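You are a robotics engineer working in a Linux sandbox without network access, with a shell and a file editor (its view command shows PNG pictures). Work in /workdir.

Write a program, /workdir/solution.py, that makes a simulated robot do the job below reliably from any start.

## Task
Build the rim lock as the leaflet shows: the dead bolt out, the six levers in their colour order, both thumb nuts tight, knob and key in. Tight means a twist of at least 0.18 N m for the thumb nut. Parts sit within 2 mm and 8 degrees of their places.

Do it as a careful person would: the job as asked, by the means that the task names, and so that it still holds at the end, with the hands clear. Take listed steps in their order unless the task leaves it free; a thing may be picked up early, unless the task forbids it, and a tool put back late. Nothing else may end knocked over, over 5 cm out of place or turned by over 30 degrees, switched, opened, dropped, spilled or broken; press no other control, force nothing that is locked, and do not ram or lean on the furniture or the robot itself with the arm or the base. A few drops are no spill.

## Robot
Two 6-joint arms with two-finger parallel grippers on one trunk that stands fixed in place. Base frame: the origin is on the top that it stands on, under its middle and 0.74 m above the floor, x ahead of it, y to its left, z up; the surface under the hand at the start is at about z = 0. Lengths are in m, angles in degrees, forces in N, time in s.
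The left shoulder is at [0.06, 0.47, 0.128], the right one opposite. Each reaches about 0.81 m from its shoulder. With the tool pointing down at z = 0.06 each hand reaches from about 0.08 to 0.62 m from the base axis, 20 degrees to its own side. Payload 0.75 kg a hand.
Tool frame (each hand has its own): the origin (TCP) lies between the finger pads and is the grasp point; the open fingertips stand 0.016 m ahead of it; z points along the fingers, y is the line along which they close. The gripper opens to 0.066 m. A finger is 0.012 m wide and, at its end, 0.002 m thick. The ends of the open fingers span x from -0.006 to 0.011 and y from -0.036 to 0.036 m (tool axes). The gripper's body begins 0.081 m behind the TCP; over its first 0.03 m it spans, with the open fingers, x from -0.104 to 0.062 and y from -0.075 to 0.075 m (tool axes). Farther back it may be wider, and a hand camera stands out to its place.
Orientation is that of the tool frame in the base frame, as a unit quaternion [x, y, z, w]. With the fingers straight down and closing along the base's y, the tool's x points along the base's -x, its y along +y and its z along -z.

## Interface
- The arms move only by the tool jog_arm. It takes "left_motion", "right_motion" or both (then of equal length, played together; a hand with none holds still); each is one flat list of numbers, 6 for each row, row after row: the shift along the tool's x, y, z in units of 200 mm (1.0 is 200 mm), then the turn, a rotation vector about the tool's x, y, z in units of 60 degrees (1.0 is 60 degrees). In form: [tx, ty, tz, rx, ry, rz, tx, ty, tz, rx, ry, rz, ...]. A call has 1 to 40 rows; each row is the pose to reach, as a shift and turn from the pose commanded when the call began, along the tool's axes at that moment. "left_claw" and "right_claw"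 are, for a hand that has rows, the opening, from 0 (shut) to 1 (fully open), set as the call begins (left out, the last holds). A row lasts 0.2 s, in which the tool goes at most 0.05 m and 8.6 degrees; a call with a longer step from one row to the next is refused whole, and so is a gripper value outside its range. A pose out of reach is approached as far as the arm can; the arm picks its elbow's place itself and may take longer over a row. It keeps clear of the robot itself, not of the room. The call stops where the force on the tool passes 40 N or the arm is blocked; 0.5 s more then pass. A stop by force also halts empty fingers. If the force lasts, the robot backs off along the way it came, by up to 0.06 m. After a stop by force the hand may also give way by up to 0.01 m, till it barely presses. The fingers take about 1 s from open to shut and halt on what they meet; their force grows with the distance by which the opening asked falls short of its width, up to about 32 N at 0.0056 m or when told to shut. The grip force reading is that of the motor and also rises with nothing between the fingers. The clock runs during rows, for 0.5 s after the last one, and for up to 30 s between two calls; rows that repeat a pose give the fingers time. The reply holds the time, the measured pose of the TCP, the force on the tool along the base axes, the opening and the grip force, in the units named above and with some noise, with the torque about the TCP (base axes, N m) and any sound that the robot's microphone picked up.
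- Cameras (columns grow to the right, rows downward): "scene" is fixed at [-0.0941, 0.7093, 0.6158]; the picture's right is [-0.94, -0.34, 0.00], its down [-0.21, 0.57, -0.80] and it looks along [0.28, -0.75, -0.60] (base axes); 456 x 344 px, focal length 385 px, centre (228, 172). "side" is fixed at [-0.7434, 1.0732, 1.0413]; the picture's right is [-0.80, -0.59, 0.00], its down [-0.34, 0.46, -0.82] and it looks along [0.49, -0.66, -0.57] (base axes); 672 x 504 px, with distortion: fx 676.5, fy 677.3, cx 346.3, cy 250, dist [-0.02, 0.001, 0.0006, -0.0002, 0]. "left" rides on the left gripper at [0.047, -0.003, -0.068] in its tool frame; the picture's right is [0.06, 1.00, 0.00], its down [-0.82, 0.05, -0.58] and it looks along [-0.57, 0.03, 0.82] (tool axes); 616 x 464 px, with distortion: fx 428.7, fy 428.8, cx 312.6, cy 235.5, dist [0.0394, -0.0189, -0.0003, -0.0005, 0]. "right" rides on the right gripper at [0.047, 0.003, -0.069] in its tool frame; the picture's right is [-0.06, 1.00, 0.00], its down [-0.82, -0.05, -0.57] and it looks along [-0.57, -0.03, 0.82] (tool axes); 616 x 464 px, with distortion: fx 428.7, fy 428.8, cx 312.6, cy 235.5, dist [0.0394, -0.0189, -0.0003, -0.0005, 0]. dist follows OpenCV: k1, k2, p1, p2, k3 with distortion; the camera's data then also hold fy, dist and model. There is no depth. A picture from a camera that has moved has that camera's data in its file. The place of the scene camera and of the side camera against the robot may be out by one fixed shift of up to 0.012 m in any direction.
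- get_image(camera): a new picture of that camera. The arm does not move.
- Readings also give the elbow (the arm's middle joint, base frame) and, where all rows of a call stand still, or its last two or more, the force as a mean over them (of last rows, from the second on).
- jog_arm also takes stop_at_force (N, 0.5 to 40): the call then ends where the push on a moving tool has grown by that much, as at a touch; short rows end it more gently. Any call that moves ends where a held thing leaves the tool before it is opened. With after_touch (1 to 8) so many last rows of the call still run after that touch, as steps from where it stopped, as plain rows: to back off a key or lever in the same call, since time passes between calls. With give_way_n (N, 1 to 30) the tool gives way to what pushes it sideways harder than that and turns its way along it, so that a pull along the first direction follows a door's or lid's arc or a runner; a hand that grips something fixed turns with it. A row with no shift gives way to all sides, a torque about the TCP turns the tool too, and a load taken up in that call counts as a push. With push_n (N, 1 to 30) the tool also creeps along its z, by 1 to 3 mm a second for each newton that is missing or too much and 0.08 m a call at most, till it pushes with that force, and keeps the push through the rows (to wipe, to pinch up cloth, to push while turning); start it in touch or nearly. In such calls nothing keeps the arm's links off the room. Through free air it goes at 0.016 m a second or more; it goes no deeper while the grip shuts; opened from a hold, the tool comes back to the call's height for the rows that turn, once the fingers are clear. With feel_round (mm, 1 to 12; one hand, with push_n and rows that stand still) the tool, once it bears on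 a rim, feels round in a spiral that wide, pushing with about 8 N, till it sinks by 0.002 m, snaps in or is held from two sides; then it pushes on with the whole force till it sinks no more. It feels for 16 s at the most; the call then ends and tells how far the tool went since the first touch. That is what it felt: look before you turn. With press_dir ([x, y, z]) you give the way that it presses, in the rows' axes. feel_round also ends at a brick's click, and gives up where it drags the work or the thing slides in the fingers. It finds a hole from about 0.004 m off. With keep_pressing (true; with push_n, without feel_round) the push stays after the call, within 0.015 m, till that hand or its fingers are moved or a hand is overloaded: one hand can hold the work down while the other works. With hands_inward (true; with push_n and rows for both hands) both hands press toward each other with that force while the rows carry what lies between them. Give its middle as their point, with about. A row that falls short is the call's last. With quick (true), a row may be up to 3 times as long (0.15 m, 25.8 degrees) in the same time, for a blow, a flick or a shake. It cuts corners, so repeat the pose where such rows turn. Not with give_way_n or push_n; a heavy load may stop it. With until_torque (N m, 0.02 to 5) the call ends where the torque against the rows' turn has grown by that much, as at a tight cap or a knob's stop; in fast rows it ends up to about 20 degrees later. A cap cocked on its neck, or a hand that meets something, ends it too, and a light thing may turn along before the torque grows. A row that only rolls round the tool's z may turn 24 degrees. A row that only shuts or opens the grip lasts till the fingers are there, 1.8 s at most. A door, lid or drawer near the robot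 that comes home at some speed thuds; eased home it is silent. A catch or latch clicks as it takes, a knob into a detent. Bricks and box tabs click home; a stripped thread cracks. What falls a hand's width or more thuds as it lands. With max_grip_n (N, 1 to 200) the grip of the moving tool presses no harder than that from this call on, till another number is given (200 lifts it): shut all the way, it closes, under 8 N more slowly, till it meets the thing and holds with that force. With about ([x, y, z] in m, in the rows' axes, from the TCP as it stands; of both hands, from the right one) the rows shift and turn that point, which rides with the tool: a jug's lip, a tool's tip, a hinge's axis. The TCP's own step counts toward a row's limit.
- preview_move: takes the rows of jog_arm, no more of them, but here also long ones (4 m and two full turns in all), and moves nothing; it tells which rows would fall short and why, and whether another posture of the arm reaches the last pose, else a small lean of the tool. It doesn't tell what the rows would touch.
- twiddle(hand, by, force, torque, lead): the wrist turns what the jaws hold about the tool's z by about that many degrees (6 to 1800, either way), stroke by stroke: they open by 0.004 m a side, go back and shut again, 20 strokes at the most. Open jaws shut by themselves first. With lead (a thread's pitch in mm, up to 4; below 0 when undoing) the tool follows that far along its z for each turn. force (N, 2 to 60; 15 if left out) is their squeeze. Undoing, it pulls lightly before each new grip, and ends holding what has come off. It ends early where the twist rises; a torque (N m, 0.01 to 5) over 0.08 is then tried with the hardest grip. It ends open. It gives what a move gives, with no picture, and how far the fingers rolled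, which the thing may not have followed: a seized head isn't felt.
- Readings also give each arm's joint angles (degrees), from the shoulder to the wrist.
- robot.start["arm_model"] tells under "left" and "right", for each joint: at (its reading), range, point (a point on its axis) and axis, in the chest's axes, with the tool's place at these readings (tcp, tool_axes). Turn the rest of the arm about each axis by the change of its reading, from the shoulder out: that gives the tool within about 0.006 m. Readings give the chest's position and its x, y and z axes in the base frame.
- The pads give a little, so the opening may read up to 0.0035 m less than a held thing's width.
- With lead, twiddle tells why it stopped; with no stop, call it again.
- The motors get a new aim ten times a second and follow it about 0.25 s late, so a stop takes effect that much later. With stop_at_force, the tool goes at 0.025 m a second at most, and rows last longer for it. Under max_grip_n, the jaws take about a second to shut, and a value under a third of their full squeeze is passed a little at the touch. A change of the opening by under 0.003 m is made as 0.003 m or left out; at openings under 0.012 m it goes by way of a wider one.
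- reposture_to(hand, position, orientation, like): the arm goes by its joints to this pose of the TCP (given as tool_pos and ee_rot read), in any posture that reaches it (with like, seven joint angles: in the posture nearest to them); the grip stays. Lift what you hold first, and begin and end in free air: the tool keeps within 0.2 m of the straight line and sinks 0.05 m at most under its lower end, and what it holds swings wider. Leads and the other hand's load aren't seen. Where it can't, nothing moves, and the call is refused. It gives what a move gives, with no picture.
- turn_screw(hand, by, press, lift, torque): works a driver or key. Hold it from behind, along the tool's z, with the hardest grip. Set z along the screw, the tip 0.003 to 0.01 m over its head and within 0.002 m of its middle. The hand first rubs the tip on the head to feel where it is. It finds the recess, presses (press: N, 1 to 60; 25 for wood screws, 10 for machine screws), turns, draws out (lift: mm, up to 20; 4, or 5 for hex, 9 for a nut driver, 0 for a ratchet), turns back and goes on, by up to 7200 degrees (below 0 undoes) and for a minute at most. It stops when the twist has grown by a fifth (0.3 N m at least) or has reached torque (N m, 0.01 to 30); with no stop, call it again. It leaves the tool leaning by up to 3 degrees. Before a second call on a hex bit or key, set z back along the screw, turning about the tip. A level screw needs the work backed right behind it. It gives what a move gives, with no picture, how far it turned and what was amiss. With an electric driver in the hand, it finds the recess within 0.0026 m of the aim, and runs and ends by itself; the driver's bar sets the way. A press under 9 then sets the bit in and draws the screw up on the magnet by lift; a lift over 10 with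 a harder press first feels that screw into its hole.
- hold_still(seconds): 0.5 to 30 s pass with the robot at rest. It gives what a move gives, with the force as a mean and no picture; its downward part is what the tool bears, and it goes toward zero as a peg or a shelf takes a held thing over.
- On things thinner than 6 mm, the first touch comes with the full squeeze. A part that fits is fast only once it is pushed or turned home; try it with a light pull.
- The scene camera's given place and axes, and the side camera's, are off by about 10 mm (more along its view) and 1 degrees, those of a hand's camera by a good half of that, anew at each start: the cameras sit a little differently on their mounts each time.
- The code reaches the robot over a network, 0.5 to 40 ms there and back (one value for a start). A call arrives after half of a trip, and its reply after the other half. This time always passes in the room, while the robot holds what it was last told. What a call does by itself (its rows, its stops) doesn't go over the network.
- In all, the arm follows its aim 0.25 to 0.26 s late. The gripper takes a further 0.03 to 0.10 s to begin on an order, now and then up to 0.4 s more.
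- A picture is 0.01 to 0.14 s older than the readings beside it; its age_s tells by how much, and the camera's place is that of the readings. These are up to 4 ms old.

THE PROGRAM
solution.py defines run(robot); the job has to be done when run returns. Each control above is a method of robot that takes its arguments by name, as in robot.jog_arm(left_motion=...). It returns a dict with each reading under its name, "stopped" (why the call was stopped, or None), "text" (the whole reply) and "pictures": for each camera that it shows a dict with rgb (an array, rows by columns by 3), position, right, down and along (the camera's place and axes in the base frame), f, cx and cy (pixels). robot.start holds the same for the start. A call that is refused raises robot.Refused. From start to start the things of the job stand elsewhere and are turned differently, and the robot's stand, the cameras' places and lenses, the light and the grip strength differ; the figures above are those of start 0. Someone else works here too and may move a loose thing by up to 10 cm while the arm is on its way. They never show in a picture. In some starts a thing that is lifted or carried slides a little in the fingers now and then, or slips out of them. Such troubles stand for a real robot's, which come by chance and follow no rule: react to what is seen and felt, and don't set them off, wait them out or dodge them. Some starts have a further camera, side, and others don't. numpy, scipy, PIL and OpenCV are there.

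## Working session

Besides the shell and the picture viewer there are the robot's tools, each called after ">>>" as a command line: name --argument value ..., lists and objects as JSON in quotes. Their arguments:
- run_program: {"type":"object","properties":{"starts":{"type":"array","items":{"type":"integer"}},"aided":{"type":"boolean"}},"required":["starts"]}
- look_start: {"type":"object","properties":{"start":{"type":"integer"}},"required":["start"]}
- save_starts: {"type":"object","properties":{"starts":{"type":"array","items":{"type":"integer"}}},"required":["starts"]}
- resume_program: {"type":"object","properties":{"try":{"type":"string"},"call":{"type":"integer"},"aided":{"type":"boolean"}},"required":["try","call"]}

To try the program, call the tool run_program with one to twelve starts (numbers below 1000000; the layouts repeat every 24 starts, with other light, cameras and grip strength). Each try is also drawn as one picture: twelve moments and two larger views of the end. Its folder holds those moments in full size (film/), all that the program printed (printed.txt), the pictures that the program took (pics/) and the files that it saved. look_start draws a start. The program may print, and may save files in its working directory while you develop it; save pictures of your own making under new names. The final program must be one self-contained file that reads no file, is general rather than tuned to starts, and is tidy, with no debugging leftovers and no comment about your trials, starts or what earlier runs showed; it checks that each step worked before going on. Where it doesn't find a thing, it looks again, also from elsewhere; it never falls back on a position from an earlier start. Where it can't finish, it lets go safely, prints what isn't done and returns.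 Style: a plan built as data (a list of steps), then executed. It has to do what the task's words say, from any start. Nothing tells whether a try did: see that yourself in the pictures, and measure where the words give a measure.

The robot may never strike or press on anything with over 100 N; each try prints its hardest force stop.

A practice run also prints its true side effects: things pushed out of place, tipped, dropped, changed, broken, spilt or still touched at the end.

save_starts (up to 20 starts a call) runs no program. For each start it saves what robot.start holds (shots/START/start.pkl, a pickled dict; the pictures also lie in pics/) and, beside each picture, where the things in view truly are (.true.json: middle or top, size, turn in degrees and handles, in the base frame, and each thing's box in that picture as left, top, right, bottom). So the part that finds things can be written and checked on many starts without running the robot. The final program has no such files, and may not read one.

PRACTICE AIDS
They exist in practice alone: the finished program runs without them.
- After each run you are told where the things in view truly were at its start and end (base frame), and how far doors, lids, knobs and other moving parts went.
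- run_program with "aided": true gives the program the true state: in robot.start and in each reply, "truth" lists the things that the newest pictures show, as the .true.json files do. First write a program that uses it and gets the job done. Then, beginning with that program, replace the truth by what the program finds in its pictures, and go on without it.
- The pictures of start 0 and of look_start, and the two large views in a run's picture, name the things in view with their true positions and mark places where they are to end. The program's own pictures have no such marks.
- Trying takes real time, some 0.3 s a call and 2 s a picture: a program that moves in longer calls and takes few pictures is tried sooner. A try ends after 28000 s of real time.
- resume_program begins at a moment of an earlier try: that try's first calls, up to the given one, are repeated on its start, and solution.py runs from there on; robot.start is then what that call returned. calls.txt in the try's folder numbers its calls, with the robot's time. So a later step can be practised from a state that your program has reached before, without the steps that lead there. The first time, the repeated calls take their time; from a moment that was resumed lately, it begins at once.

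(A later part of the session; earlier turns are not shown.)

```bash
cd /workdir && cat runs/042_start2008/log.txt | cut -c1-170
```

```text
==== step 13 latch call 363 cpu 1 real 884
[363 p-1] SPOIL
   call 364 reposture_to None 
[368 p0] case 0.69 406 [ 0.12 -0.29 -0.12  0.08 -0.14  0.11]
[371 p0] push left [ 0.97 -0.    0.22] [ 5.45 -1.37  0.38  0.44 -0.01 -0.05] [ 0.3 -0.8  1.6]
[372 p0] push left [ 0.97 -0.    0.22] [ 1.7  -0.82  0.9   0.19 -1.54 -0.05] [ 0.2  1.  -1. ]
[373 p0] push left [ 0.97 -0.    0.22] [ 1.61 -0.73  1.31  0.08 -1.99  0.09] [0.  0.5 0.2]
[374 p0] push left [ 0.97 -0.    0.22] [ 1.52  0.22  0.35 -0.43 -2.38  0.09] [-0.1 -2.9  1.5]
[375 p0] push left [ 0.97 -0.    0.22] [ 1.73 -1.29  0.62 -0.1  -2.58  0.23] [0.  2.3 0.4]
[379 p1] case 0.69 1189 [ 0.31 -0.04  0.01 -0.03 -0.08 -0.  ]
[379 p1] latch 0.78 398 [-0.07  1.41  0.8  -1.35  0.57 -1.36]
[379 p1] seated [ 0.02  1.62  0.8  -1.35  0.57 -1.36] 0.62
[385 p2] case 0.67 122 [-0.17  1.1   0.49  0.13 -0.08  0.46]
[388 p2] push right [-0.   -0.99 -0.1 ] [-0.95 -7.37 -1.49  0.17  0.1  -0.11] [-0.3 -2.1 -1.9]
[389 p2] push right [-0.   -0.99 -0.1 ] [ 0.83 -0.2   0.56 -1.71  0.36  0.1 ] [-1.  -3.8  0. ]
[392 p3] case 0.62 974 [-0.75  0.35 -0.39  0.13  0.09 -0.23]
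[392 p3] latch 0.81 513 [ 0.01  1.06  0.29  0.16 -0.28 -1.4 ]
[392 p3] seated [-0.04  1.03  0.29  0.16 -0.28 -1.4 ] 0.46
[397 p4] case 0.58 140 [0.52 0.36 0.5  0.11 0.03 0.38]
[402 p4] push right [-0.   -0.99 -0.1 ] [-0.74 -7.6  -1.8   0.05 -0.64 -0.17] [-0.3 -2.5 -0.7]
[403 p4] push right [-0.   -0.99 -0.1 ] [-0.41 -0.7  -0.66 -1.95 -0.67  0.04] [-0.9 -1.4  1.4]
[404 p4] push right [-0.   -0.99 -0.1 ] [-0.04 -0.51 -1.78 -2.07 -0.46  0.09] [ 0.6 -0.4 -0.2]
[405 p4] push right [-0.   -0.99 -0.1 ] [-0.08 -0.56 -1.25 -2.06 -0.52  0.09] [ 0.  -1.6 -0.4]
[406 p4] push right [-0.   -0.99 -0.1 ] [ 0.72 -0.74 -0.36 -2.07 -0.42  0.12] [0.8 1.2 0. ]
[411 p5] case 0.76 997 [-0.01 -1.08 -0.01  0.06  0.02 -0.36]
[411 p5] latch 0.79 353 [-0.08  0.47 -0.88  0.16  0.63 -0.81]
[411 p5] seated [ 0.02  0.44 -0.88  0.16  0.63 -0.81] 0.66
  truth latch bolt [0.089, 0.039, 0.02] 89.0 0
==== step 14 follower call 411 cpu 6 real 991
[414 p6] inspect follower 1 False False False
[417 p7] inspect follower 2 0.76 [  33.84  354.71    2.79   -0.03    0.44 -178.99] 2
[417 p7] move None
[417 p7] aside ('left', np.float64(7.5), 30.5, 0, 22.5, 0, 40, 32)
[421 p8] follower 0.74 227 [ 0.16 -0.08  0.47 -0.07  0.06  0.19] 0.65 0.55 0.57
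[424 p8] before grip [ 0.14  0.18  0.17 -0.11 -0.82 -0.03] 0 [0.7 1.2 1.2]
[426 p8] after grip [-0.29  0.13  0.18 -0.12 -0.92 -0.03] 14.9
[428 p9] in hand 0.98 83 [ 0.06 -0.   -0.23 -0.01 -0.24  0.01]
[428 p9] set down [267.88  -2.11   3.23   7.02  -4.03 -30.15] 8.0 0 33.16
[432 p9]   lower 0 [ 0.91 -0.86 -2.84 -0.2  -0.17  0.22] [-2.2  2.4  0.5]
[433 p9]   lower 0 [ 1.17 -1.18 -2.01 -0.32 -0.36  0.15] [-1.1  2.2  2.6]
[439 p10] inspect follower 1 False False False
[442 p11] inspect follower 2 0.76 [266.51  -1.67   2.17  -0.14  -0.03 -28.71] 2
[442 p11] move ('left', np.float64(0.7), 30.5, 0, 22.5, 0, 0, 0)
[442 p11] - None
[445 p12] follower 0.76 223 [ 0.02  0.17  0.06 -0.16 -0.01 -0.32] 0.68 0.56 0.59
[454 p12] before grip [ 0.5  -0.66  0.31  0.21  0.36  0.03] 0 [ 1.  -1.8  1.2]
[456 p12] after grip [ 0.03 -0.26 -0.13  0.09  0.25  0.03] 14.6
   call 458 jog_arm stopped in row 5 (left hand): the held thing left the tool; the commanded pose is now the measured one stopped in row 5 (left hand): the held thing le
[459 p12] SNAG the arm was stopped: stopped in row 5 (left hand): the held thing left the tool; the commanded pose is now the measured one
[464 p13] inspect follower 1 False False False
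[467 p14] inspect follower 2 None None None
[469 p15] inspect follower 3 0.43 [201.33  54.69   7.2  -89.03  16.68 -24.21] 1
[473 p16] inspect follower 4 0.61 [202.18  55.61   8.1  -89.04  16.85 -24.16] 2
[473 p16] move None
[473 p16] aside ('left', np.float64(7.6), 30.5, 0, 22.5, 0, 40, 42)
[477 p17] follower 0.82 223 [ 0.06  0.22  0.28 -0.27 -0.17 -0.09] 0.56 0.55 0.77
[483 p17] before grip [ 0.11 -0.39  0.46  0.31 -0.32  0.06] 0 [ 1.1 -0.4 -0.6]
[485 p17] after grip [ 0.02  0.73  0.3   0.07 -0.31 -0.03] 14.9
[487 p18] in hand 0.71 107 [ 0.16  0.07  0.16  0.27 -0.04 -0.22]
[487 p18] set down [262.12   2.28   3.23  -3.95  -9.42 135.17] 8.0 0 42.36
[491 p18]   lower 0 [ 0.3  -1.02 -1.   -0.28 -0.16 -0.  ] [-0.4  0.6  0.2]
[492 p18]   lower 0 [-1.35 -0.27  0.39 -0.69  0.6  -0.43] [0.5 0.9 3.7]
[498 p19] inspect follower 1 False False False
[501 p20] inspect follower 2 0.72 [262.7    3.4    2.29  -0.32  -0.05 136.75] 2
[501 p20] move ('right', np.float64(0.3), 30.5, 0, 22.5, 0, 0, 0)
[501 p20] - None
[505 p21] follower 0.75 225 [ 0.9   0.88 -0.92 -0.11  0.04  0.43] 0.63 0.55 0.55
[509 p21] before grip [-0.33 -0.16  0.56 -0.03 -0.2  -0.06] 0 [ 0.9 -0.3 -0.1]
[511 p21] after grip [-0.45 -0.03  0.53 -0.06 -0.22 -0.06] 14.6
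[514 p22] in hand 0.8 141 [ 0.08  0.    0.2  -0.35  0.55 -0.39]
[514 p22] case 0.63 494 [-0.04  0.36  0.33  0.2  -0.21  0.07]
[514 p22] latch 0.64 321 [ 0.49  0.13  0.17 -0.03  0.06 -0.17]
[515 p22] over [ -0.95  -1.52 -19.84  -0.96   0.21   0.87] 0
[516 p22]   lower 0 [ -0.33  -0.56 -16.59  -1.04   0.45  -0.02] [-0.2  2.8  0. ]
[517 p22]   lower 0 [ -0.87  -0.58 -16.55  -0.94   0.62  -0.08] [ 0.  -1.   0.2]
[518 p22]   lower 1 [ -0.87  -0.58 -16.55  -0.94   0.62  -0.08] [ 0.  -0.5  0.9]
[520 p22]   lower 2 [  0.05  -0.15 -13.94  -0.78   0.54  -0.14] [ 0.3  0.  -0.4]
[521 p22]   lower 0 [  1.17  -0.15 -11.53  -0.8    0.06  -0.17] [ 0.2 -4.6 -0.9]
[522 p22]   lower 0 [ 0.11 -0.05 -5.86 -0.88 -0.07 -0.1 ] [-1.9 -3.8 -0.2]
[523 p22]   lower 0 [-1.4   0.1  -5.32 -0.85  0.34 -0.09] [-0.2  2.1  0.2]
[524 p22]   lower 1 [-0.17 -0.16 -4.86 -0.88  0.   -0.1 ] [-0.6 -3.5 -0.3]
[525 p22]   lower 0 [-2.18 -1.07 -2.3  -0.8   0.9   0.1 ] [0.3 3.7 4.3]
[526 p22]   lower 0 [-2.21 -1.03 -2.25 -0.61  0.89 -0.28] [-1.7  0.   3.8]
[527 p22]   lower 1 [ 0.09 -0.42 -1.16 -0.47  0.26 -0.06] [-0.1 -4.  -0.7]
[531 p23] case 0.62 538 [ 0.24 -0.03  0.06  0.06  0.   -0.03]
[531 p23] follower 0.68 225 [-0.29 -0.26 -0.09 -0.42 -0.23 -1.51] 0.65 0.54 0.64
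[531 p23] seated [-0.32 -0.1  -0.1  -0.42 -0.23 -1.51] 1.0
  truth knob follower [0.089, 0.013, 0.021] 89.0 0
==== step 15 latch call 531 cpu 39 real 1204
[533 p24] case 0.68 1096 [-0.18 -0.39  0.19  0.07  0.01 -0.13]
[533 p24] latch 0.79 363 [-0.02  0.78  0.81  1.32  0.63 -1.21]
[533 p24] seated [ 0.08  0.58  0.81  1.32  0.63 -1.21] 0.21
  truth latch bolt [0.089, 0.039, 0.02] 89.0 0
==== step 16 dead bolt call 533 cpu 39 real 1207
[535 p25] case 0.7 1165 [-0.2  -0.26 -0.11  0.1   0.05 -0.12]
[535 p25] dead bolt 0.55 251 [-3.68  0.3   0.25 -0.64  0.24 -0.08]
[535 p25] seated [-3.63  0.42  0.25 -0.64  0.24 -0.08] 0.6
[541 p26] case 0.65 275 [ 0.22 -0.33 -0.07  0.1   0.01 -0.09]
[544 p26] push left [ 0.  1. -0.] [ 0.39  5.68  0.83  0.24 -0.2  -0.13] [-0.9  0.6 -0.2]
[545 p26] push left [ 0.  1. -0.] [-0.01  1.47  0.94  1.35 -0.29  0.11] [-0.5 -2.2  0.3]
[546 p26] push left [ 0.  1. -0.] [-0.2   0.01  1.02  1.75 -0.27  0.12] [-0.8 -0.2 -1.3]
[551 p27] case 0.58 943 [ 0.67  0.55 -0.53  0.1   0.05  0.48]
[551 p27] dead bolt 0.57 326 [-2.21  0.3  -0.07  0.72 -0.33  0.14]
[551 p27] seated [-2.27  0.16 -0.07  0.72 -0.33  0.14] 0.12
[558 p28] case 0.64 258 [ 0.77 -0.68  0.09  0.08  0.03  0.25]
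[561 p28] push left [ 0.  1. -0.] [-0.32  6.67 -0.31  0.05  0.6  -0.11] [ 0.9  0.3 -0.8]
[562 p28] push left [ 0.  1. -0.] [0.06 2.59 0.01 1.23 0.73 0.1 ] [-0.8 -1.5 -2.1]
[563 p28] push left [ 0.  1. -0.] [0.24 2.32 0.57 1.35 0.74 0.1 ] [ 0.  -3.6  0.1]
[564 p28] push left [ 0.  1. -0.] [0.24 2.32 0.57 1.35 0.74 0.1 ] [ 1.2 -4.1 -2.4]
[565 p28] push left [ 0.  1. -0.] [0.24 2.32 0.57 1.35 0.74 0.1 ] [ 0.  -4.1 -1.1]
[570 p29] case 0.66 1081 [ 0.82  0.72  0.41  0.12 -0.07  0.18]
[570 p29] dead bolt 0.69 258 [-1.87 -0.13 -0.1  -0.11 -0.41  0.38]
[570 p29] seated [-1.94 -0.1  -0.1  -0.11 -0.41  0.38] 0.35
[576 p30] case 0.63 281 [ 0.07 -0.69  0.23  0.07  0.01  0.03]
[580 p30] push left [ 0.  1. -0.] [ 0.34  8.87 -0.31  0.16 -0.29 -0.07] [-0.5  1.  -1.4]
[581 p30] push left [ 0.  1. -0.] [-0.4   4.32  0.29  1.46 -0.31  0.14] [ 0.6 -4.  -3.5]
[582 p30] push left [ 0.  1. -0.] [-0.51  3.82  1.1   1.7  -0.34  0.14] [-0.3 -4.2 -2.7]
[583 p30] push left [ 0.  1. -0.] [-0.43  2.52  1.97  2.13 -0.31  0.06] [-0.7 -2.  -2.1]
[584 p30] push left [ 0.  1. -0.] [-0.48  2.57  1.96  2.15 -0.12 -0.14] [ 0.4 -1.4  0.2]
[588 p31] case 0.71 1004 [ 0.41  0.51  0.09  0.    0.07 -0.62]
[588 p31] dead bolt 0.65 279 [-0.5   0.36 -0.12  0.66 -0.63  0.16]
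[588 p31] seated [-0.62  0.23 -0.12  0.66 -0.63  0.16] 0.85
  truth dead bolt [0.122, 0.026, 0.022] 90.0 0
==== step 17 call 588
cpu 44.206955507 real 1460.804531097412
```

```bash
cd /workdir && python3 final.py && wc src/* && cat src/00_head* src/60_rig*
```

```text
unused ['_', 'run']
2474 lines; longest 130 over 130: [] over 120: 47
   103    308   2380 src/00_head.py
   133    781   6405 src/10_shape.py
   137    924   7749 src/20_picture.py
    63    511   4063 src/25_chart.py
    55    347   2483 src/30_kin.py
   211   1480  10572 src/40_models.py
   221   1489  11849 src/50_arm.py
   107    757   6382 src/52_view.py
    39    259   2056 src/55_calib.py
   168   1069   8698 src/60_rig.py
   149   1184   8987 src/65_kinds.py
   341   2382  20208 src/70_bench.py
   151   1186   8794 src/75_planner.py
   216   1392  11802 src/80_fitter.py
   310   1861  16517 src/85_builder.py
    80    582   4438 src/90_plan.py
    16     43    453 src/95_run.py
  2500  16555 133836 total
"""Builds the rim lock as its leaflet shows.  Lengths are in mm and angles in degrees."""
import collections
import contextlib
import functools
import heapq
import itertools

import cv2
import numpy as np
from scipy.spatial import ConvexHull
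from scipy.spatial.transform import Rotation


# ---------------------------------------------------------------- poses

def turn(axis, angle):
    c, s = np.cos(np.radians(angle)), np.sin(np.radians(angle))
    i, j = (axis + 1) % 3, (axis + 2) % 3
    m = np.eye(4)
    m[i, i], m[i, j], m[j, i], m[j, j] = c, -s, s, c
    return m


def rx(angle):
    return turn(0, angle)


def ry(angle):
    return turn(1, angle)


def rz(angle):
    return turn(2, angle)


def at(x, y, z):
    m = np.eye(4)
    m[:3, 3] = x, y, z
    return m


def pose(rotation, position):
    m = at(*position)
    m[:3, :3] = rotation[:3, :3]
    return m


def inv(m):
    return pose(m[:3, :3].T, -m[:3, :3].T @ m[:3, 3])


def apply(m, points):
    return np.asarray(points, float) @ m[:3, :3].T + m[:3, 3]


def from_step(step):
    """Pose from a shift and a rotation vector."""
    return pose(cv2.Rodrigues(np.radians(np.asarray(step[3:], float)))[0], step[:3])


def to_step(m):
    return np.r_[m[:3, 3], Rotation.from_matrix(m[:3, :3]).as_rotvec(degrees=True)]


def apart(one, other):
    """The distance and the angle between two poses."""
    return np.linalg.norm(to_step(inv(one) @ other).reshape(2, 3), axis=1)


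def line(start, end, spacing=15):
    """Poses on the straight way from one pose to another, without the first."""
    step, count = to_step(inv(start) @ end), int(np.ceil(max(*apart(start, end) / (spacing, 10), 1e-6)))
    return [start @ from_step(step * (k + 1) / count) for k in range(count)]


def raised(place, height):
    return at(0, 0, height) @ place


def carry(m):
    """Matrix that takes a small step in a thing's axes to the axes in which it has the pose m."""
    a = np.zeros((6, 6))
    a[:3, :3] = a[3:, 3:] = m[:3, :3]
    a[:3, 3:] = np.radians(np.cross(m[:3, 3], m[:3, :3].T).T)
    return a


def spread(*sigmas):
    return np.diag(np.square(np.array(sigmas, float)))


def unit(v):
    return v / np.maximum(np.linalg.norm(v, axis=-1, keepdims=True), 1e-12)


def heading(m):
    return np.degrees(np.arctan2(m[1, 0], m[0, 0]))


def lean(m):
    return np.degrees(np.arccos(np.clip(m[2, 2], -1, 1)))


# ---------------------------------------------------------------- the robot in its room

LOW_CRUISE, CRUISE, HIGH_CRUISE = 55, 78, 170  # heights of travel: of a load, over all parts, and before the survey
PARK = {"left": at(200, 340, 230) @ DOWN, "right": at(200, -340, 230) @ DOWN}


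class Thing:
    def __init__(self, name, shape, place=None):
        self.name, self.shape, self.place = name, shape, place
        self.seat = None  # its place in the case's axes, once it belongs to the lock


class Room(Shape):
    """What a hand must keep clear of.  The robot itself keeps it off the pole too, and goes by its readings in that."""

    def __init__(self, arm):
        super().__init__()
        self.arm, self.pole = arm, pole_bulk(arm.caution, arm.caution - CAUTION)

    def gap(self, load, hand):
        q = self.arm.joints_for(hand) if hand[0, 3] < 160 and abs(hand[1, 3]) < 200 else None
        return min(super().gap(load, hand), np.inf if q is None else self.pole.gap(load, tool_pose(self.arm.side, q)))


class Rig:
    """Both arms with their cameras, what stands round them, and the ways between."""

    def __init__(self, robot):
        self.robot = robot
        self.arms = [Arm(self, side) for side in SHOULDER]
        self.things = [Thing("stand", stand_bulk(), np.eye(4))]
        self.cruise = HIGH_CRUISE
        for arm in self.arms:
            arm.read(robot.start)

    def call(self, name, **arguments):
        try:
            reply = getattr(self.robot, name)(**arguments)
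        except self.robot.Refused as refusal:
            raise Snag(f"{name} was refused: {refusal}")
        for arm in self.arms:
            arm.read(reply)
        return reply

    def picture(self, arm):
        return View(self.robot.get_image(camera=arm.side)["pictures"][arm.side], arm)

    def find_camera(self, arm, view):
        """Learns from the fingers in a picture where the camera sits in the hand."""
        shape = fingers_shape(view.width)
        if arm.camera_cov is None:
            arm.camera = inv(tool_pose(arm.side, view.q)) @ view.given
            starts = [place for depth in range(-30, 31, 4)
                      for _, place in view.slide(shape, at(0, 0, depth) @ inv(arm.camera), 120, keep=2)]
            fits = [view.fit(shape, start, spread(3, 3, 3, .5, .5, .5), reach=8) for start in starts]
            fit, cov = max(fits, key=lambda fit: fit.score), spread(5, 5, 5, .5, .5, .5)
        else:
            cov = arm.camera_cov + spread(.1, .1, .1, .02, .02, .02)
            fit = view.fit(shape, inv(arm.camera), cov, reach=3)
        if fit.score > 0.57:
            arm.camera, arm.camera_cov = inv(fit.place), np.linalg.inv(np.linalg.inv(cov) + fit.info)

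    def standing(self, *without):
        """The things whose places are known and that no hand holds."""
        without += tuple(arm.held for arm in self.arms)
        return [thing for thing in self.things if thing.place is not None and thing not in without]

    def room(self, arm, *without):
        """All that this arm must keep clear of, as one shape; the other hand counts as parked."""
        shape = Room(arm)
        for thing in self.standing(*without):
            shape.add(thing.shape, thing.place, edges=False)
        return shape.add(hand_bulk(FULL_OPENING), PARK[self.other(arm).side], edges=False)

    def other(self, arm):
        return self.arms[arm is self.arms[0]]

    def route(self, arm, start, goal, room, load):
        """Postures that lead up, across and down from one pose of the hand to another; None if there is no way."""
        def lowest(hand):
            return apply(hand, load.hull)[:, 2].min()

        step = to_step(inv(start) @ goal)
        near = np.linalg.norm((goal - start)[:2, 3]) < 40 and np.linalg.norm(step[3:]) < 25
        floor = min(lowest(start), lowest(goal))
        cruise = LOW_CRUISE if arm.held else self.cruise
        for level in (floor if near else max(floor, cruise)) + np.array([0, 15, 35, 65, 100, 150]):
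            over = [raised(end, max(0, level - lowest(end))) for end in (start, goal)]
            up, down = line(start, over[0]), [over[1]] + line(over[1], goal)
            postures = [arm.joints_for(hand) for hand in up + down]
            if min(map(arm.room_at, postures)) < min(1, arm.room_at(arm.q) - 3):
                continue
            a, b = postures[len(up) - 1:len(up) + 1]
            count = int(np.abs((b - a) * [2, 2, 2, 1, 1, 0.6]).max() / 5) + 2
            across = [arm.fix @ arm.chain(q)[-1] for q in np.linspace(a, b, count)]
            if (all(room.gap(load, hand) > 7 and lowest(hand) > level - 12 for hand in across)
                    and all(room.gap(load, hand) > min(0, room.gap(load, start)) - 1 for hand in up[:-1] + down[1:-1])):
                return postures
        return None

    def way_out(self, arm, hand, room, load):
        """Postures that shift the hand out of a tight spot step by step, and then park it; None if there are none."""
        least, park, seen, queue = min(3, room.gap(load, hand)), PARK[arm.side], set(), [(0, [(0, 0, 0)])]
        while queue and len(seen) < 700:
            shifts = heapq.heappop(queue)[1]
            rest = self.route(arm, at(*shifts[-1]) @ hand, park, room, load)
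            if rest:
                return [arm.joints_for(at(*shift) @ hand) for shift in shifts] + rest
            for shift in set(itertools.product(*[(s - 12, s, s + 12) for s in shifts[-1]])) - seen:
                seen.add(shift)
                there = at(*shift) @ hand
                if arm.room_at(arm.joints_for(there)) > 1 and (gap := room.gap(load, there)) > least:
                    heapq.heappush(queue, (0.3 * apart(there, park)[0] - min(gap, 40), shifts + [shift]))
        return None

    def way(self, arm, goal, opening=None):
        """A free route from where the hand is, if need be by open ground and round corners; None if there is none."""
        room, load = self.room(arm), arm.bulk(opening)
        path = self.route(arm, arm.hand, goal, room, load)
        for stop in PARK[arm.side], at(220, SHOULDER[arm.side][1] / 3, 220) @ DOWN:
            first = not path and self.route(arm, arm.hand, stop, room, load)
            second = first and self.route(arm, stop, goal, room, load)
            path = first + second if second else path
        back = not path and self.way_out(arm, goal, room, load)
        out = back and self.way_out(arm, arm.hand, room, load)
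        return out + back[::-1] if out else path

    def travel(self, arm, goal, opening=None):
        if goal is not PARK[arm.side]:
            self.park(self.other(arm))
        arm.fix = np.eye(4)
        path = self.way(arm, goal, opening)
        if path is None:
            raise Snag("there is no free way for the " + arm.side + " hand")
        arm.follow(path, opening=opening)
        arm.check_arrival()

    def park(self, arm):
        if np.linalg.norm((arm.hand - PARK[arm.side])[:3, 3]) > 40:
            self.travel(arm, PARK[arm.side])

    def look(self, point, distance, arms=None, azimuths=range(0, 360, 30), pitches=(-10, 15, -30), unlike=()):
        """Takes a picture of a point from a free pose, if it can from a direction unlike those of earlier views."""
        point, options = np.array(point, float), []
        for arm in arms or self.arms:
            room, load = self.room(arm), hand_bulk(FULL_OPENING)
            for azimuth, pitch, extra in itertools.product(azimuths, pitches, (0, 30, 70, 120)):
                hand = rz(azimuth) @ ry(pitch) @ rx(180)
                ray = (hand @ arm.camera)[:3, :3] @ unit(np.array([0, -0.17, 1]))
                eye = point - ray * (distance + extra)
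                hand = at(*(eye - (hand @ arm.camera)[:3, 3])) @ hand
                q = arm.joints_for(hand)
                if arm.room_at(q) > 6 and q[2] > 25:
                    alike = max([ray @ unit(point - view.camera[:3, 3]) for view in unlike], default=0)
                    cost = np.abs(q - arm.q).max() / 200 + extra / 60 + 8 * max(0, alike - 0.6) + abs(q[2] - 100) / 100
                    cost += 5 * (pitch < -25)
                    options.append((cost, arm, hand, eye, room, load))
        for _, arm, hand, eye, room, load in sorted(options, key=lambda option: option[0]):
            hidden = room.hides(eye, point[None] + 0.2 * distance * unit(eye - point))[0]
            if not hidden and room.gap(load, hand) > 12 and self.way(arm, hand, FULL_OPENING):
                try:
                    self.travel(arm, hand, None if arm.held else FULL_OPENING)
                except Snag:
                    return None
                return self.picture(arm)
        return None
```

```bash
cd /workdir && cat src/80_fitter* | grep -v "^ *note("
```

```text
# ---------------------------------------------------------------- handling parts

ARM_DOUBT = spread(0.8, 0.8, 0.8, 0.25, 0.25, 0.25)  # of a calibrated camera's place
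CASE_PLAY = spread(0.8, 0.8, 0, 0, 0, 0.4)
TIPS, PADS = at(PAD_MIDDLE, 0, FINGER_TIP), at(PAD_MIDDLE, 0, FINGER_TIP - 3)
SLIDES = spread(1, 0.3, 0.8, 1, 3, 1), spread(4, 0.5, 4, 4, 14, 4)  # of a part between the pads: usual, and after a slip
CLAMPED = spread(0.3, 0.3, 0.3, 1, 0.4, 1)  # the same for a part that is held by its faces
# What is tried where a part does not sink: lifting it so far, coming down shifted or tilted so, stirring or feeling so far.
Coax = collections.namedtuple("Coax", "lift offset stir feel", defaults=(0, np.eye(4), 0, 0))
FEELING = Coax(), Coax(), Coax(feel=3), Coax(2.5), Coax(2.5, feel=4), Coax(2.5, at(1.5, 0, 0)), Coax(2.5, at(-1.5, 0, 0), feel=4)
PECKING = (Coax(), Coax(), Coax(2.5), Coax(stir=1.5), Coax(2.5), Coax(2.5, at(0.8, 0, 0)), Coax(2.5, at(-0.8, 0, 0)),
           Coax(2.5, stir=2.2), Coax(2.5, at(1.5, 0, 0)), Coax(2.5, at(-1.5, 0, 0)), Coax(2.5, stir=2.8))
ROCKING = (Coax(), Coax(), Coax(stir=1.5), *[Coax(0, at(0, 0, 10) @ rz(way) @ rx(tilt) @ rz(-way) @ at(0, 0, -10), 1.5)
                                             for tilt in (2.5, 4.5) for way in (0, 180, 90, 270)])


def note(*words):
    pass


class Handler:
    """Takes parts up and puts them down, looking before and after."""

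    def __init__(self, rig, bench):
        self.rig, self.bench, self.snagged = rig, bench, False

    def in_sight(self, view, *without):
        """What may hide a thing in this view, the part in the hand included."""
        arm, blockers = view.arm, view.blockers(self.rig.standing(*without))
        if arm.held and arm.held not in without:
            blockers.append((arm.held.shape, inv(arm.camera) @ arm.in_hand, 1.5))
        return blockers

    def landmark(self):
        """What shows of the case, with its cover once that is on, and the things that this stands for."""
        case, cover = self.bench.case, self.bench.named("cover")[0]
        if cover.seat is not None:
            return Shape().add(case.shape).add(cover.shape), (case, cover)
        return case.shape, (case,)

    def set_by_case(self, view):
        """Sets the hand's place right by the case in a view; what is off in the level is partly put down to the case."""
        arm, case, (shape, things) = view.arm, self.bench.case, self.landmark()
        place, _, fit = view.observe(shape, case.place, ARM_DOUBT + CASE_PLAY, self.in_sight(view, *things))
        if fit.score < 0.3 or fit.count < 40:
            return False
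        seen = to_step(inv(case.place) @ inv(view.fix) @ place)
        shift = level(case.place @ from_step(seen * (0.6, 0.6, 0, 0, 0, 0.5)) @ inv(case.place), 0)
        for thing in self.bench.lock():
            thing.place = shift @ thing.place
        arm.fix = view.fix = case.place @ inv(place) @ view.fix
        return True

    def look_at_part(self, view, part, doubt):
        """Refines the place of a part that lies somewhere; tells whether it showed there, and that way round."""
        (place, cov, fit), *others = [view.observe(part.shape, part.place @ spin, part.cov + doubt, self.in_sight(view, part))
                                      for spin in (np.eye(4), *part.kind.lookalikes)]
        there = fit.score > max([part.kind.plain] + [0.9 * other.score for _, _, other in others])
        if there:
            part.place, part.cov = place, cov
        return there

    def see_held(self, view, slide, moved=np.eye(4)):
        """Observes the part in the hand, as moved about the pads and with a doubt of how it slid."""
        arm, axes = view.arm, carry(inv(view.arm.in_hand) @ PADS)
        guess = arm.hand @ PADS @ moved @ inv(PADS) @ arm.in_hand
        return view.observe(arm.held.shape, guess, arm.held.cov + axes @ slide @ axes.T, view.blockers([]))

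    def believe_held(self, arm, place, cov, fit):
        if fit.score > 0.7 * arm.held.kind.plain:
            arm.in_hand, arm.held.cov = inv(arm.hand) @ place, cov

    def look_in_hand(self, view):
        """Finds how the part sits between the fingers."""
        def better(one, other, lead):
            return one if one[2].score > other[2].score + lead and one[2].evidence > other[2].evidence else other

        part = view.arm.held
        if part.grip.edgewise:
            return
        best = better(self.see_held(view, SLIDES[1]), self.see_held(view, SLIDES[0]), 0.06)
        if best[2].score < part.kind.plain + 0.1:
            for angle, depth in itertools.product((-40, -20, 0, 20, 40), (0, 5)):
                best = better(self.see_held(view, SLIDES[1], at(0, 0, depth) @ ry(angle)), best, 0.1)
        if part.kind.blind:
            doubt, blockers = best[1] + spread(.3, .3, .3, .5, .5, 6), view.blockers([])
            best = max((view.observe(part.shape, best[0] @ spin, doubt, blockers) for spin in (np.eye(4), *part.kind.blind)),
                       key=lambda option: option[2].score)
        self.believe_held(view.arm, *best)

    def check_hold(self, arm):
        if arm.lost_hold:
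            raise Snag(f"the {arm.held.name} slipped")

    def grasp(self, part, move):
        """Looks at a part from just above it and shuts the fingers on it."""
        arm, grip, short = move.arm, move.grip, move.take.short
        turned = inv(part.place) @ move.take.place
        part.tried.append((arm, move.take.place @ grip.place))
        arm.take_aim()
        self.rig.travel(arm, move.take.place @ grip.place @ at(0, 0, -HOVER), move.take.opening)
        if not self.look_at_part(self.rig.picture(arm), part, ARM_DOUBT):
            raise Snag(f"the {part.name} is not where it was")
        goal = raised(part.place, short) @ turned @ grip.place @ TIPS
        arm.glide(goal @ at(0, 0, -14) @ inv(TIPS))
        arm.settle(goal @ at(0, 0, -14), TIPS, (2, 1.3, 4, 2, 2, 2), goes=3)
        arm.glide(goal @ at(0, 0, -2.5) @ inv(TIPS))
        if short:
            # a thin part is taken with the fingertips resting on what it lies on
            arm.settle(raised(goal, 1), TIPS, (1.3, 1.3, 1.5, 1.5, 2, 1.5), goes=4)
            for _ in range(2):
                arm.nudge(raised(goal, -short - 0.5), TIPS, (1, 1, 1, 1.5, 2, 1.5), free=False)
        else:
            arm.settle(goal, TIPS, (1.3, 1.5, 0.7, 1.5, 2, 1.5))
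        if np.linalg.norm(arm.miss(goal, TIPS)[:3]) > 4:
            raise Snag(f"the fingers did not get to the {part.name}")
        arm.work_fingers(0, relax=not short)
        if not -4.5 < arm.width - grip.width < 2 or arm.width < 1.5:
            raise Snag(f"the fingers did not close on the {part.name} as they should")
        arm.held, arm.in_hand, arm.hold_width = part, inv(arm.hand) @ part.place @ turned, arm.width
        off = (inv(grip.place) @ inv(arm.in_hand))[1, 3]
        arm.in_hand, part.cov, part.grip = at(0, off, 0) @ arm.in_hand, spread(.3, .3, .3, .5, .5, .5), grip
        part.tried.pop()
        arm.doubt_sag(0.2)

    def take(self, part, move):
        self.grasp(part, move)
        move.arm.lift(30, pace=0.2)
        self.check_hold(move.arm)
        if move.grip.edgewise:
            self.believe_held(move.arm, *self.see_held(self.rig.picture(move.arm), CLAMPED))

    def lower(self, arm, goal, tip, start, end, play, enough, coaxing=PECKING):
        """Feels a frame on the hand down onto a goal, from one height to another.

        Returns that frame as it had to be shifted or tilted on the way, or None if it did not get near enough.
        """
        height = lowest = -arm.miss(goal, tip)[2]
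        stalls, allowed, as_hand = 0, (*play[:2], 0.5, 1, 1, play[2]), rz(heading(inv(tip)))
        while height > end + (enough if stalls else 0.7) and stalls < len(coaxing):
            coax, wary = coaxing[stalls], height > start - 4 or stalls
            led, target = tip @ as_hand @ coax.offset @ inv(as_hand), max(end - 0.5 - stalls, height - (3 if wary else 6))
            touch = max(target, min(height - 0.3, start)) if wary else target
            if coax.lift:
                arm.nudge(raised(goal, height + coax.lift), led, allowed, free=False)
            arm.nudge(raised(goal, touch), led, allowed, touch - target, free=False)
            stuck = -arm.miss(goal, tip)[2] > lowest - 1.5
            if stuck and coax.stir:
                arm.stir(tip, coax.stir * np.array([1, 1, min(play[2], 2.5)]))
            if stuck and coax.feel:
                arm.feel(coax.feel)
            self.check_hold(arm)
            wanted, height = height - target, -arm.miss(goal, tip)[2]
            stalls, tip = (0, led) if lowest - height > min(wanted, 3) / 2 else (stalls + 1, tip)
            lowest = min(lowest, height)
        return tip if height < end + enough else None

    def let_go(self, arm, opening, place):
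        arm.work_fingers(opening)
        arm.held.place, arm.held = place, None
        arm.doubt_sag(0.2)

    def back_off(self, arm):
        arm.glide(arm.hand @ at(0, 0, -HOVER - 5))

    def held_grip(self, arm):
        return Grip(inv(arm.in_hand), round(arm.hold_width + 1), topple=arm.held.grip.topple)

    def set_down(self, arm):
        """Puts the part in the hand on a free spot of the table, as upright as it can."""
        part = arm.held
        self.look_in_hand(self.rig.picture(arm))
        grip = self.held_grip(arm)
        leave = Planner(self.rig, self.bench, part).put_aside(arm, grip)
        if leave is None or not self.rig.way(arm, raised(leave.place, 20) @ grip.place):
            return self.leave_here(arm)
        self.rig.travel(arm, raised(leave.place, 20) @ grip.place)
        self.check_hold(arm)
        goal = at(*leave.place[:3, 3])
        tip = arm.in_hand @ inv(leave.place) @ goal
        arm.glide(raised(goal, leave.short + 6) @ inv(tip))
        self.lower(arm, goal, tip, 6, leave.short - 1.5, (3, 3, 5), 4)
        self.let_go(arm, leave.opening + 4, leave.place)
        self.back_off(arm)

    def leave_here(self, arm):
        """Lowers the part in the hand to whatever is under it, and lets it go."""
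        start, room, load = arm.hand, self.rig.room(arm), arm.bulk()
        depth = next(depth for depth in itertools.count(0, 2) if room.gap(load, raised(start, -depth - 2)) < 0)
        arm.glide(raised(start, -depth))
        self.let_go(arm, arm.width + 7, arm.hand @ arm.in_hand)
        arm.glide(start)

    def recover(self, arm):
        """Gets a hand clear after a snag, with nothing in it."""
        arm.take_aim()
        if arm.held and arm.lost_hold:
            part, place = arm.held, arm.hand @ arm.in_hand
            point = apply(place, part.kind.middle)
            floor = CASE_STOREYS[1] if covers(self.bench.case, point) else self.bench.support(point)
            part.place, arm.held = raised(place, min(0, floor + 6 - point[2])), None
        if not arm.held and arm.width > 1 and arm.gripping:
            arm.work_fingers(arm.width + 7)
        if arm.hand[2, 3] < 100 and self.rig.things[0].shape.gap(arm.bulk(), raised(arm.hand, 35)) > 3:
            arm.lift(35)
        if arm.held:
            self.set_down(arm)
```

```bash
cd /workdir && ls keep | head -50; ls shots | tr '\n' ' '; ls tmp | grep -i -E "leaf" ; grep -n "leaflet" src/*.py | cut -c1-170
```

```text
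038_start1072
039_start1004
039_start1016
039_start1049
039_start66
040_start2004
040_start2012
solution_040.py
0 1 10 1000 1001 1002 1003 1004 1005 1006 1007 1008 1009 1010 1011 1012 1013 1014 1015 1016 1017 1018 1019 1020 1021 1022 1023 1024 1025 1026 1027 1028 1029 1030 1031 1032 1033 1034 1035 1036 1037 1038 1039 1040 1041 1042 1043 1044 1045 1046 1047 1048 1049 1050 1051 1052 1053 1054 1055 1056 1057 1058 1059 1060 1061 1062 1063 1064 1065 1066 1067 1068 1069 1070 1071 1072 1073 1074 1075 1076 1077 1078 11 12 13 14 15 16 17 18 19 2 20 21 22 23 3 4 5 6 63 7 8 9 src/00_head.py:1:"""Builds the rim lock as its leaflet shows.  Lengths are in mm and angles in degrees."""
src/40_models.py:195:def leaflet_shape(height=297):
src/40_models.py:196:    """The leaflet on its easel, with the origin in the middle of its lower edge."""
src/70_bench.py:31:        self.case, self.easel = Thing("case", jig_shape().add(case_shape())), Thing("leaflet", leaflet_shape())
src/70_bench.py:149:        """The boards, and the leaflet, which faces the case."""
src/70_bench.py:155:        self.easel.place = chart.sweep(leaflet_shape(10), [behind @ rz(a) for a in np.arange(-30, 30, 1.5)], 160)[0][1]
```

```bash
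cd /workdir && ls shots/1003 shots/1003/pics; ls keep/040_start2004 | head -40; ls runs/040_start2000 runs/040_start2000/pics 2>/dev/null | head -40
```

```text
shots/1003:
pics
start.pkl

shots/1003/pics:
000_left.json
000_left.png
000_left.true.json
000_right.json
000_right.png
000_right.true.json
000_scene.json
000_scene.png
000_scene.true.json
000_side.json
000_side.png
000_side.true.json
runs/040_start2000:
calls.txt
film
film.png
pics
printed.txt
solution.py

runs/040_start2000/pics:
000_left.json
000_left.png
000_right.json
000_right.png
000_scene.json
000_scene.png
000_side.json
000_side.png
008_left.json
008_left.png
010_left.json
010_left.png
014_left.json
014_left.png
016_left.json
016_left.png
019_left.json
019_left.png
021_left.json
021_left.png
024_left.json
024_left.png
026_left.json
026_left.png
029_left.json
029_left.png
034_right.json
034_right.png
037_right.json
037_right.png
041_right.json
```

```bash
cd /workdir && cat > tmp/t41.py <<'E'
import cv2,numpy as np,glob
ims=[]
for s in range(1008,1032):
    im=cv2.imread(f'shots/{s}/pics/000_scene.png')
    ims.append(im)
print(ims[0].shape)
ims=[cv2.resize(i,(456,344)) for i in ims[:6]]
cv2.imwrite('tmp/a.png',np.vstack([np.hstack(ims[:3]),np.hstack(ims[3:6])]))
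E
python3 tmp/t41.py
```

```text
(344, 456, 3)
```

View /workdir/tmp/a.png

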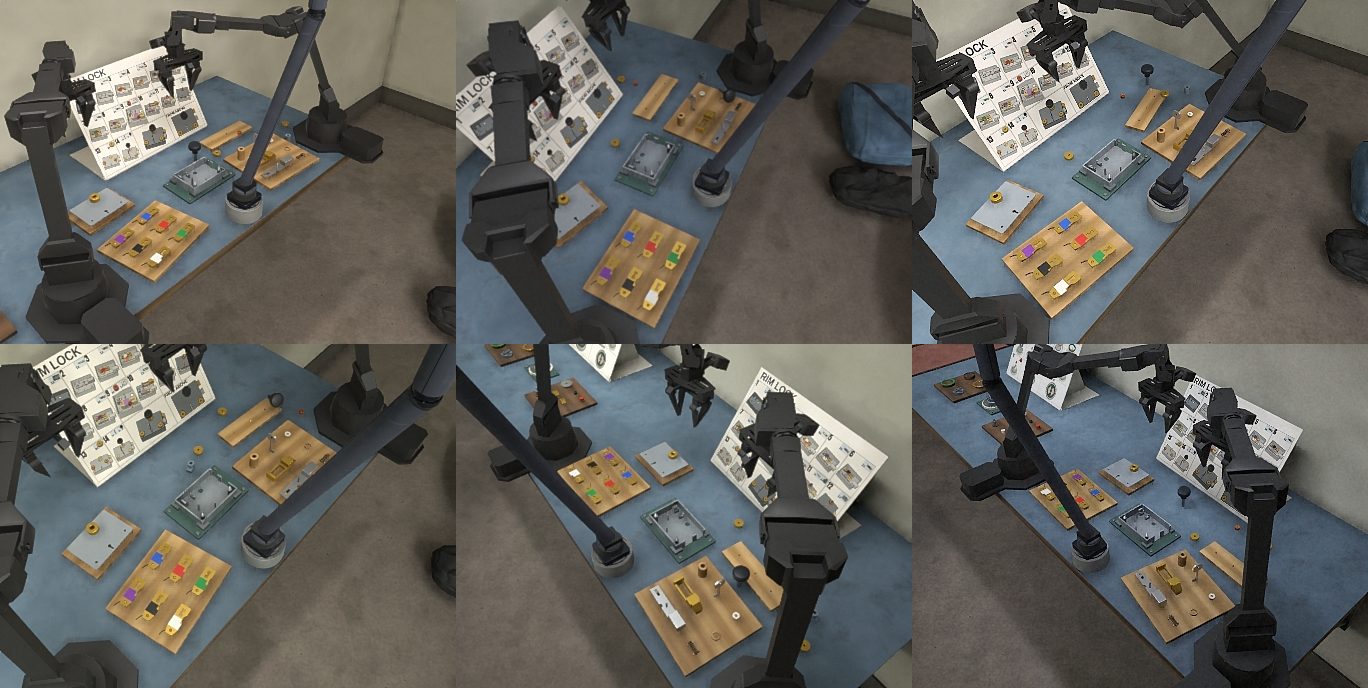

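```bash
cd /workdir && cat > tmp/t41.py <<'E'
import cv2,numpy as np,glob
ims=[]
for L in range(24):
    best=None
    for s in [L]+[k for k in range(1000,1079) if k%24==L]:
        for side in 'left','right':
            im=cv2.imread(f'shots/{s}/pics/000_{side}.png')
            if im is None: continue
            hsv=cv2.cvtColor(im,cv2.COLOR_BGR2HSV)
            sc=((hsv[...,0]>130)&(hsv[...,0]<150)&(hsv[...,1]>90)&(hsv[...,2]>90)).sum()*(((hsv[...,1]<50)&(hsv[...,2]>190)).mean()>0.15)
            if best is None or sc>best[0]: best=(sc,im,f'{s}{side}')
    im=cv2.resize(best[1],(308,232));cv2.putText(im,best[2],(3,14),0,.5,(0,255,255),1);ims.append(im)
cv2.imwrite('tmp/a.png',np.vstack([np.hstack(ims[k:k+6]) for k in range(0,24,6)]))
E
python3 tmp/t41.py
```

```text
(no output)
```

View /workdir/tmp/a.png

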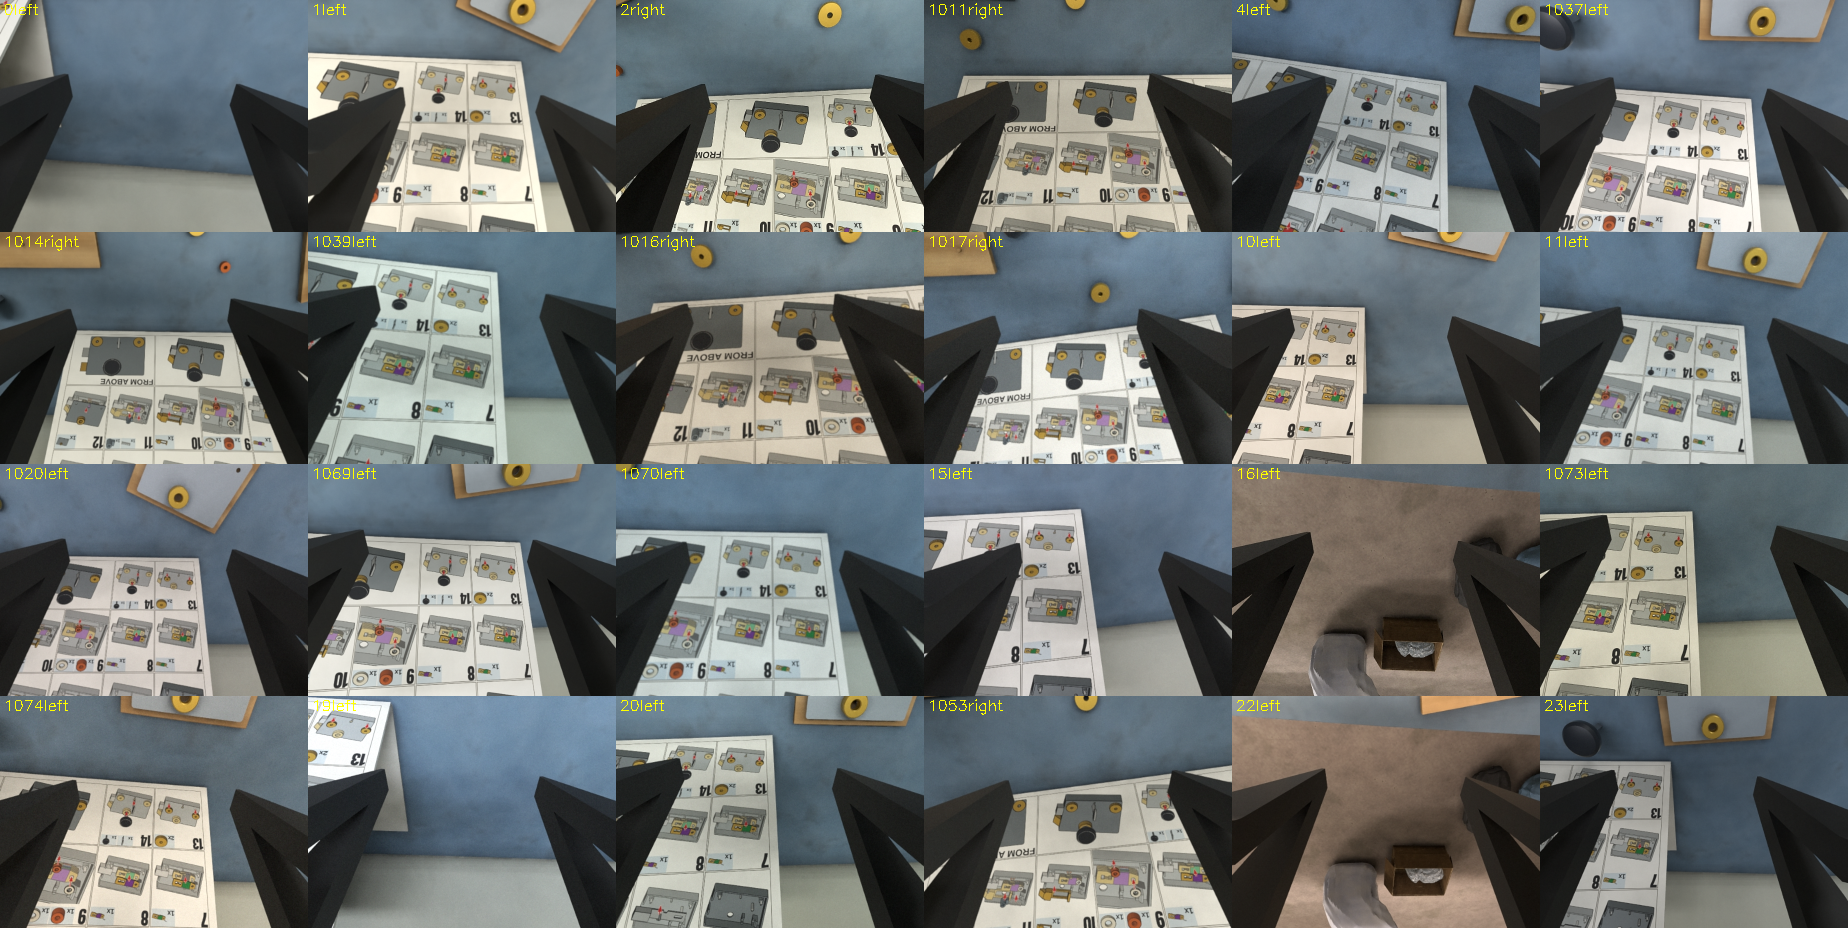

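```bash
cd /workdir && python3 final.py && cp solution.py keep/solution_043.py && cp -r src src_043 && grep -n -E "note|pickle|open\(|truth" solution.py
```

```text
unused ['_', 'run']
2474 lines; longest 130 over 130: [] over 120: 47
```

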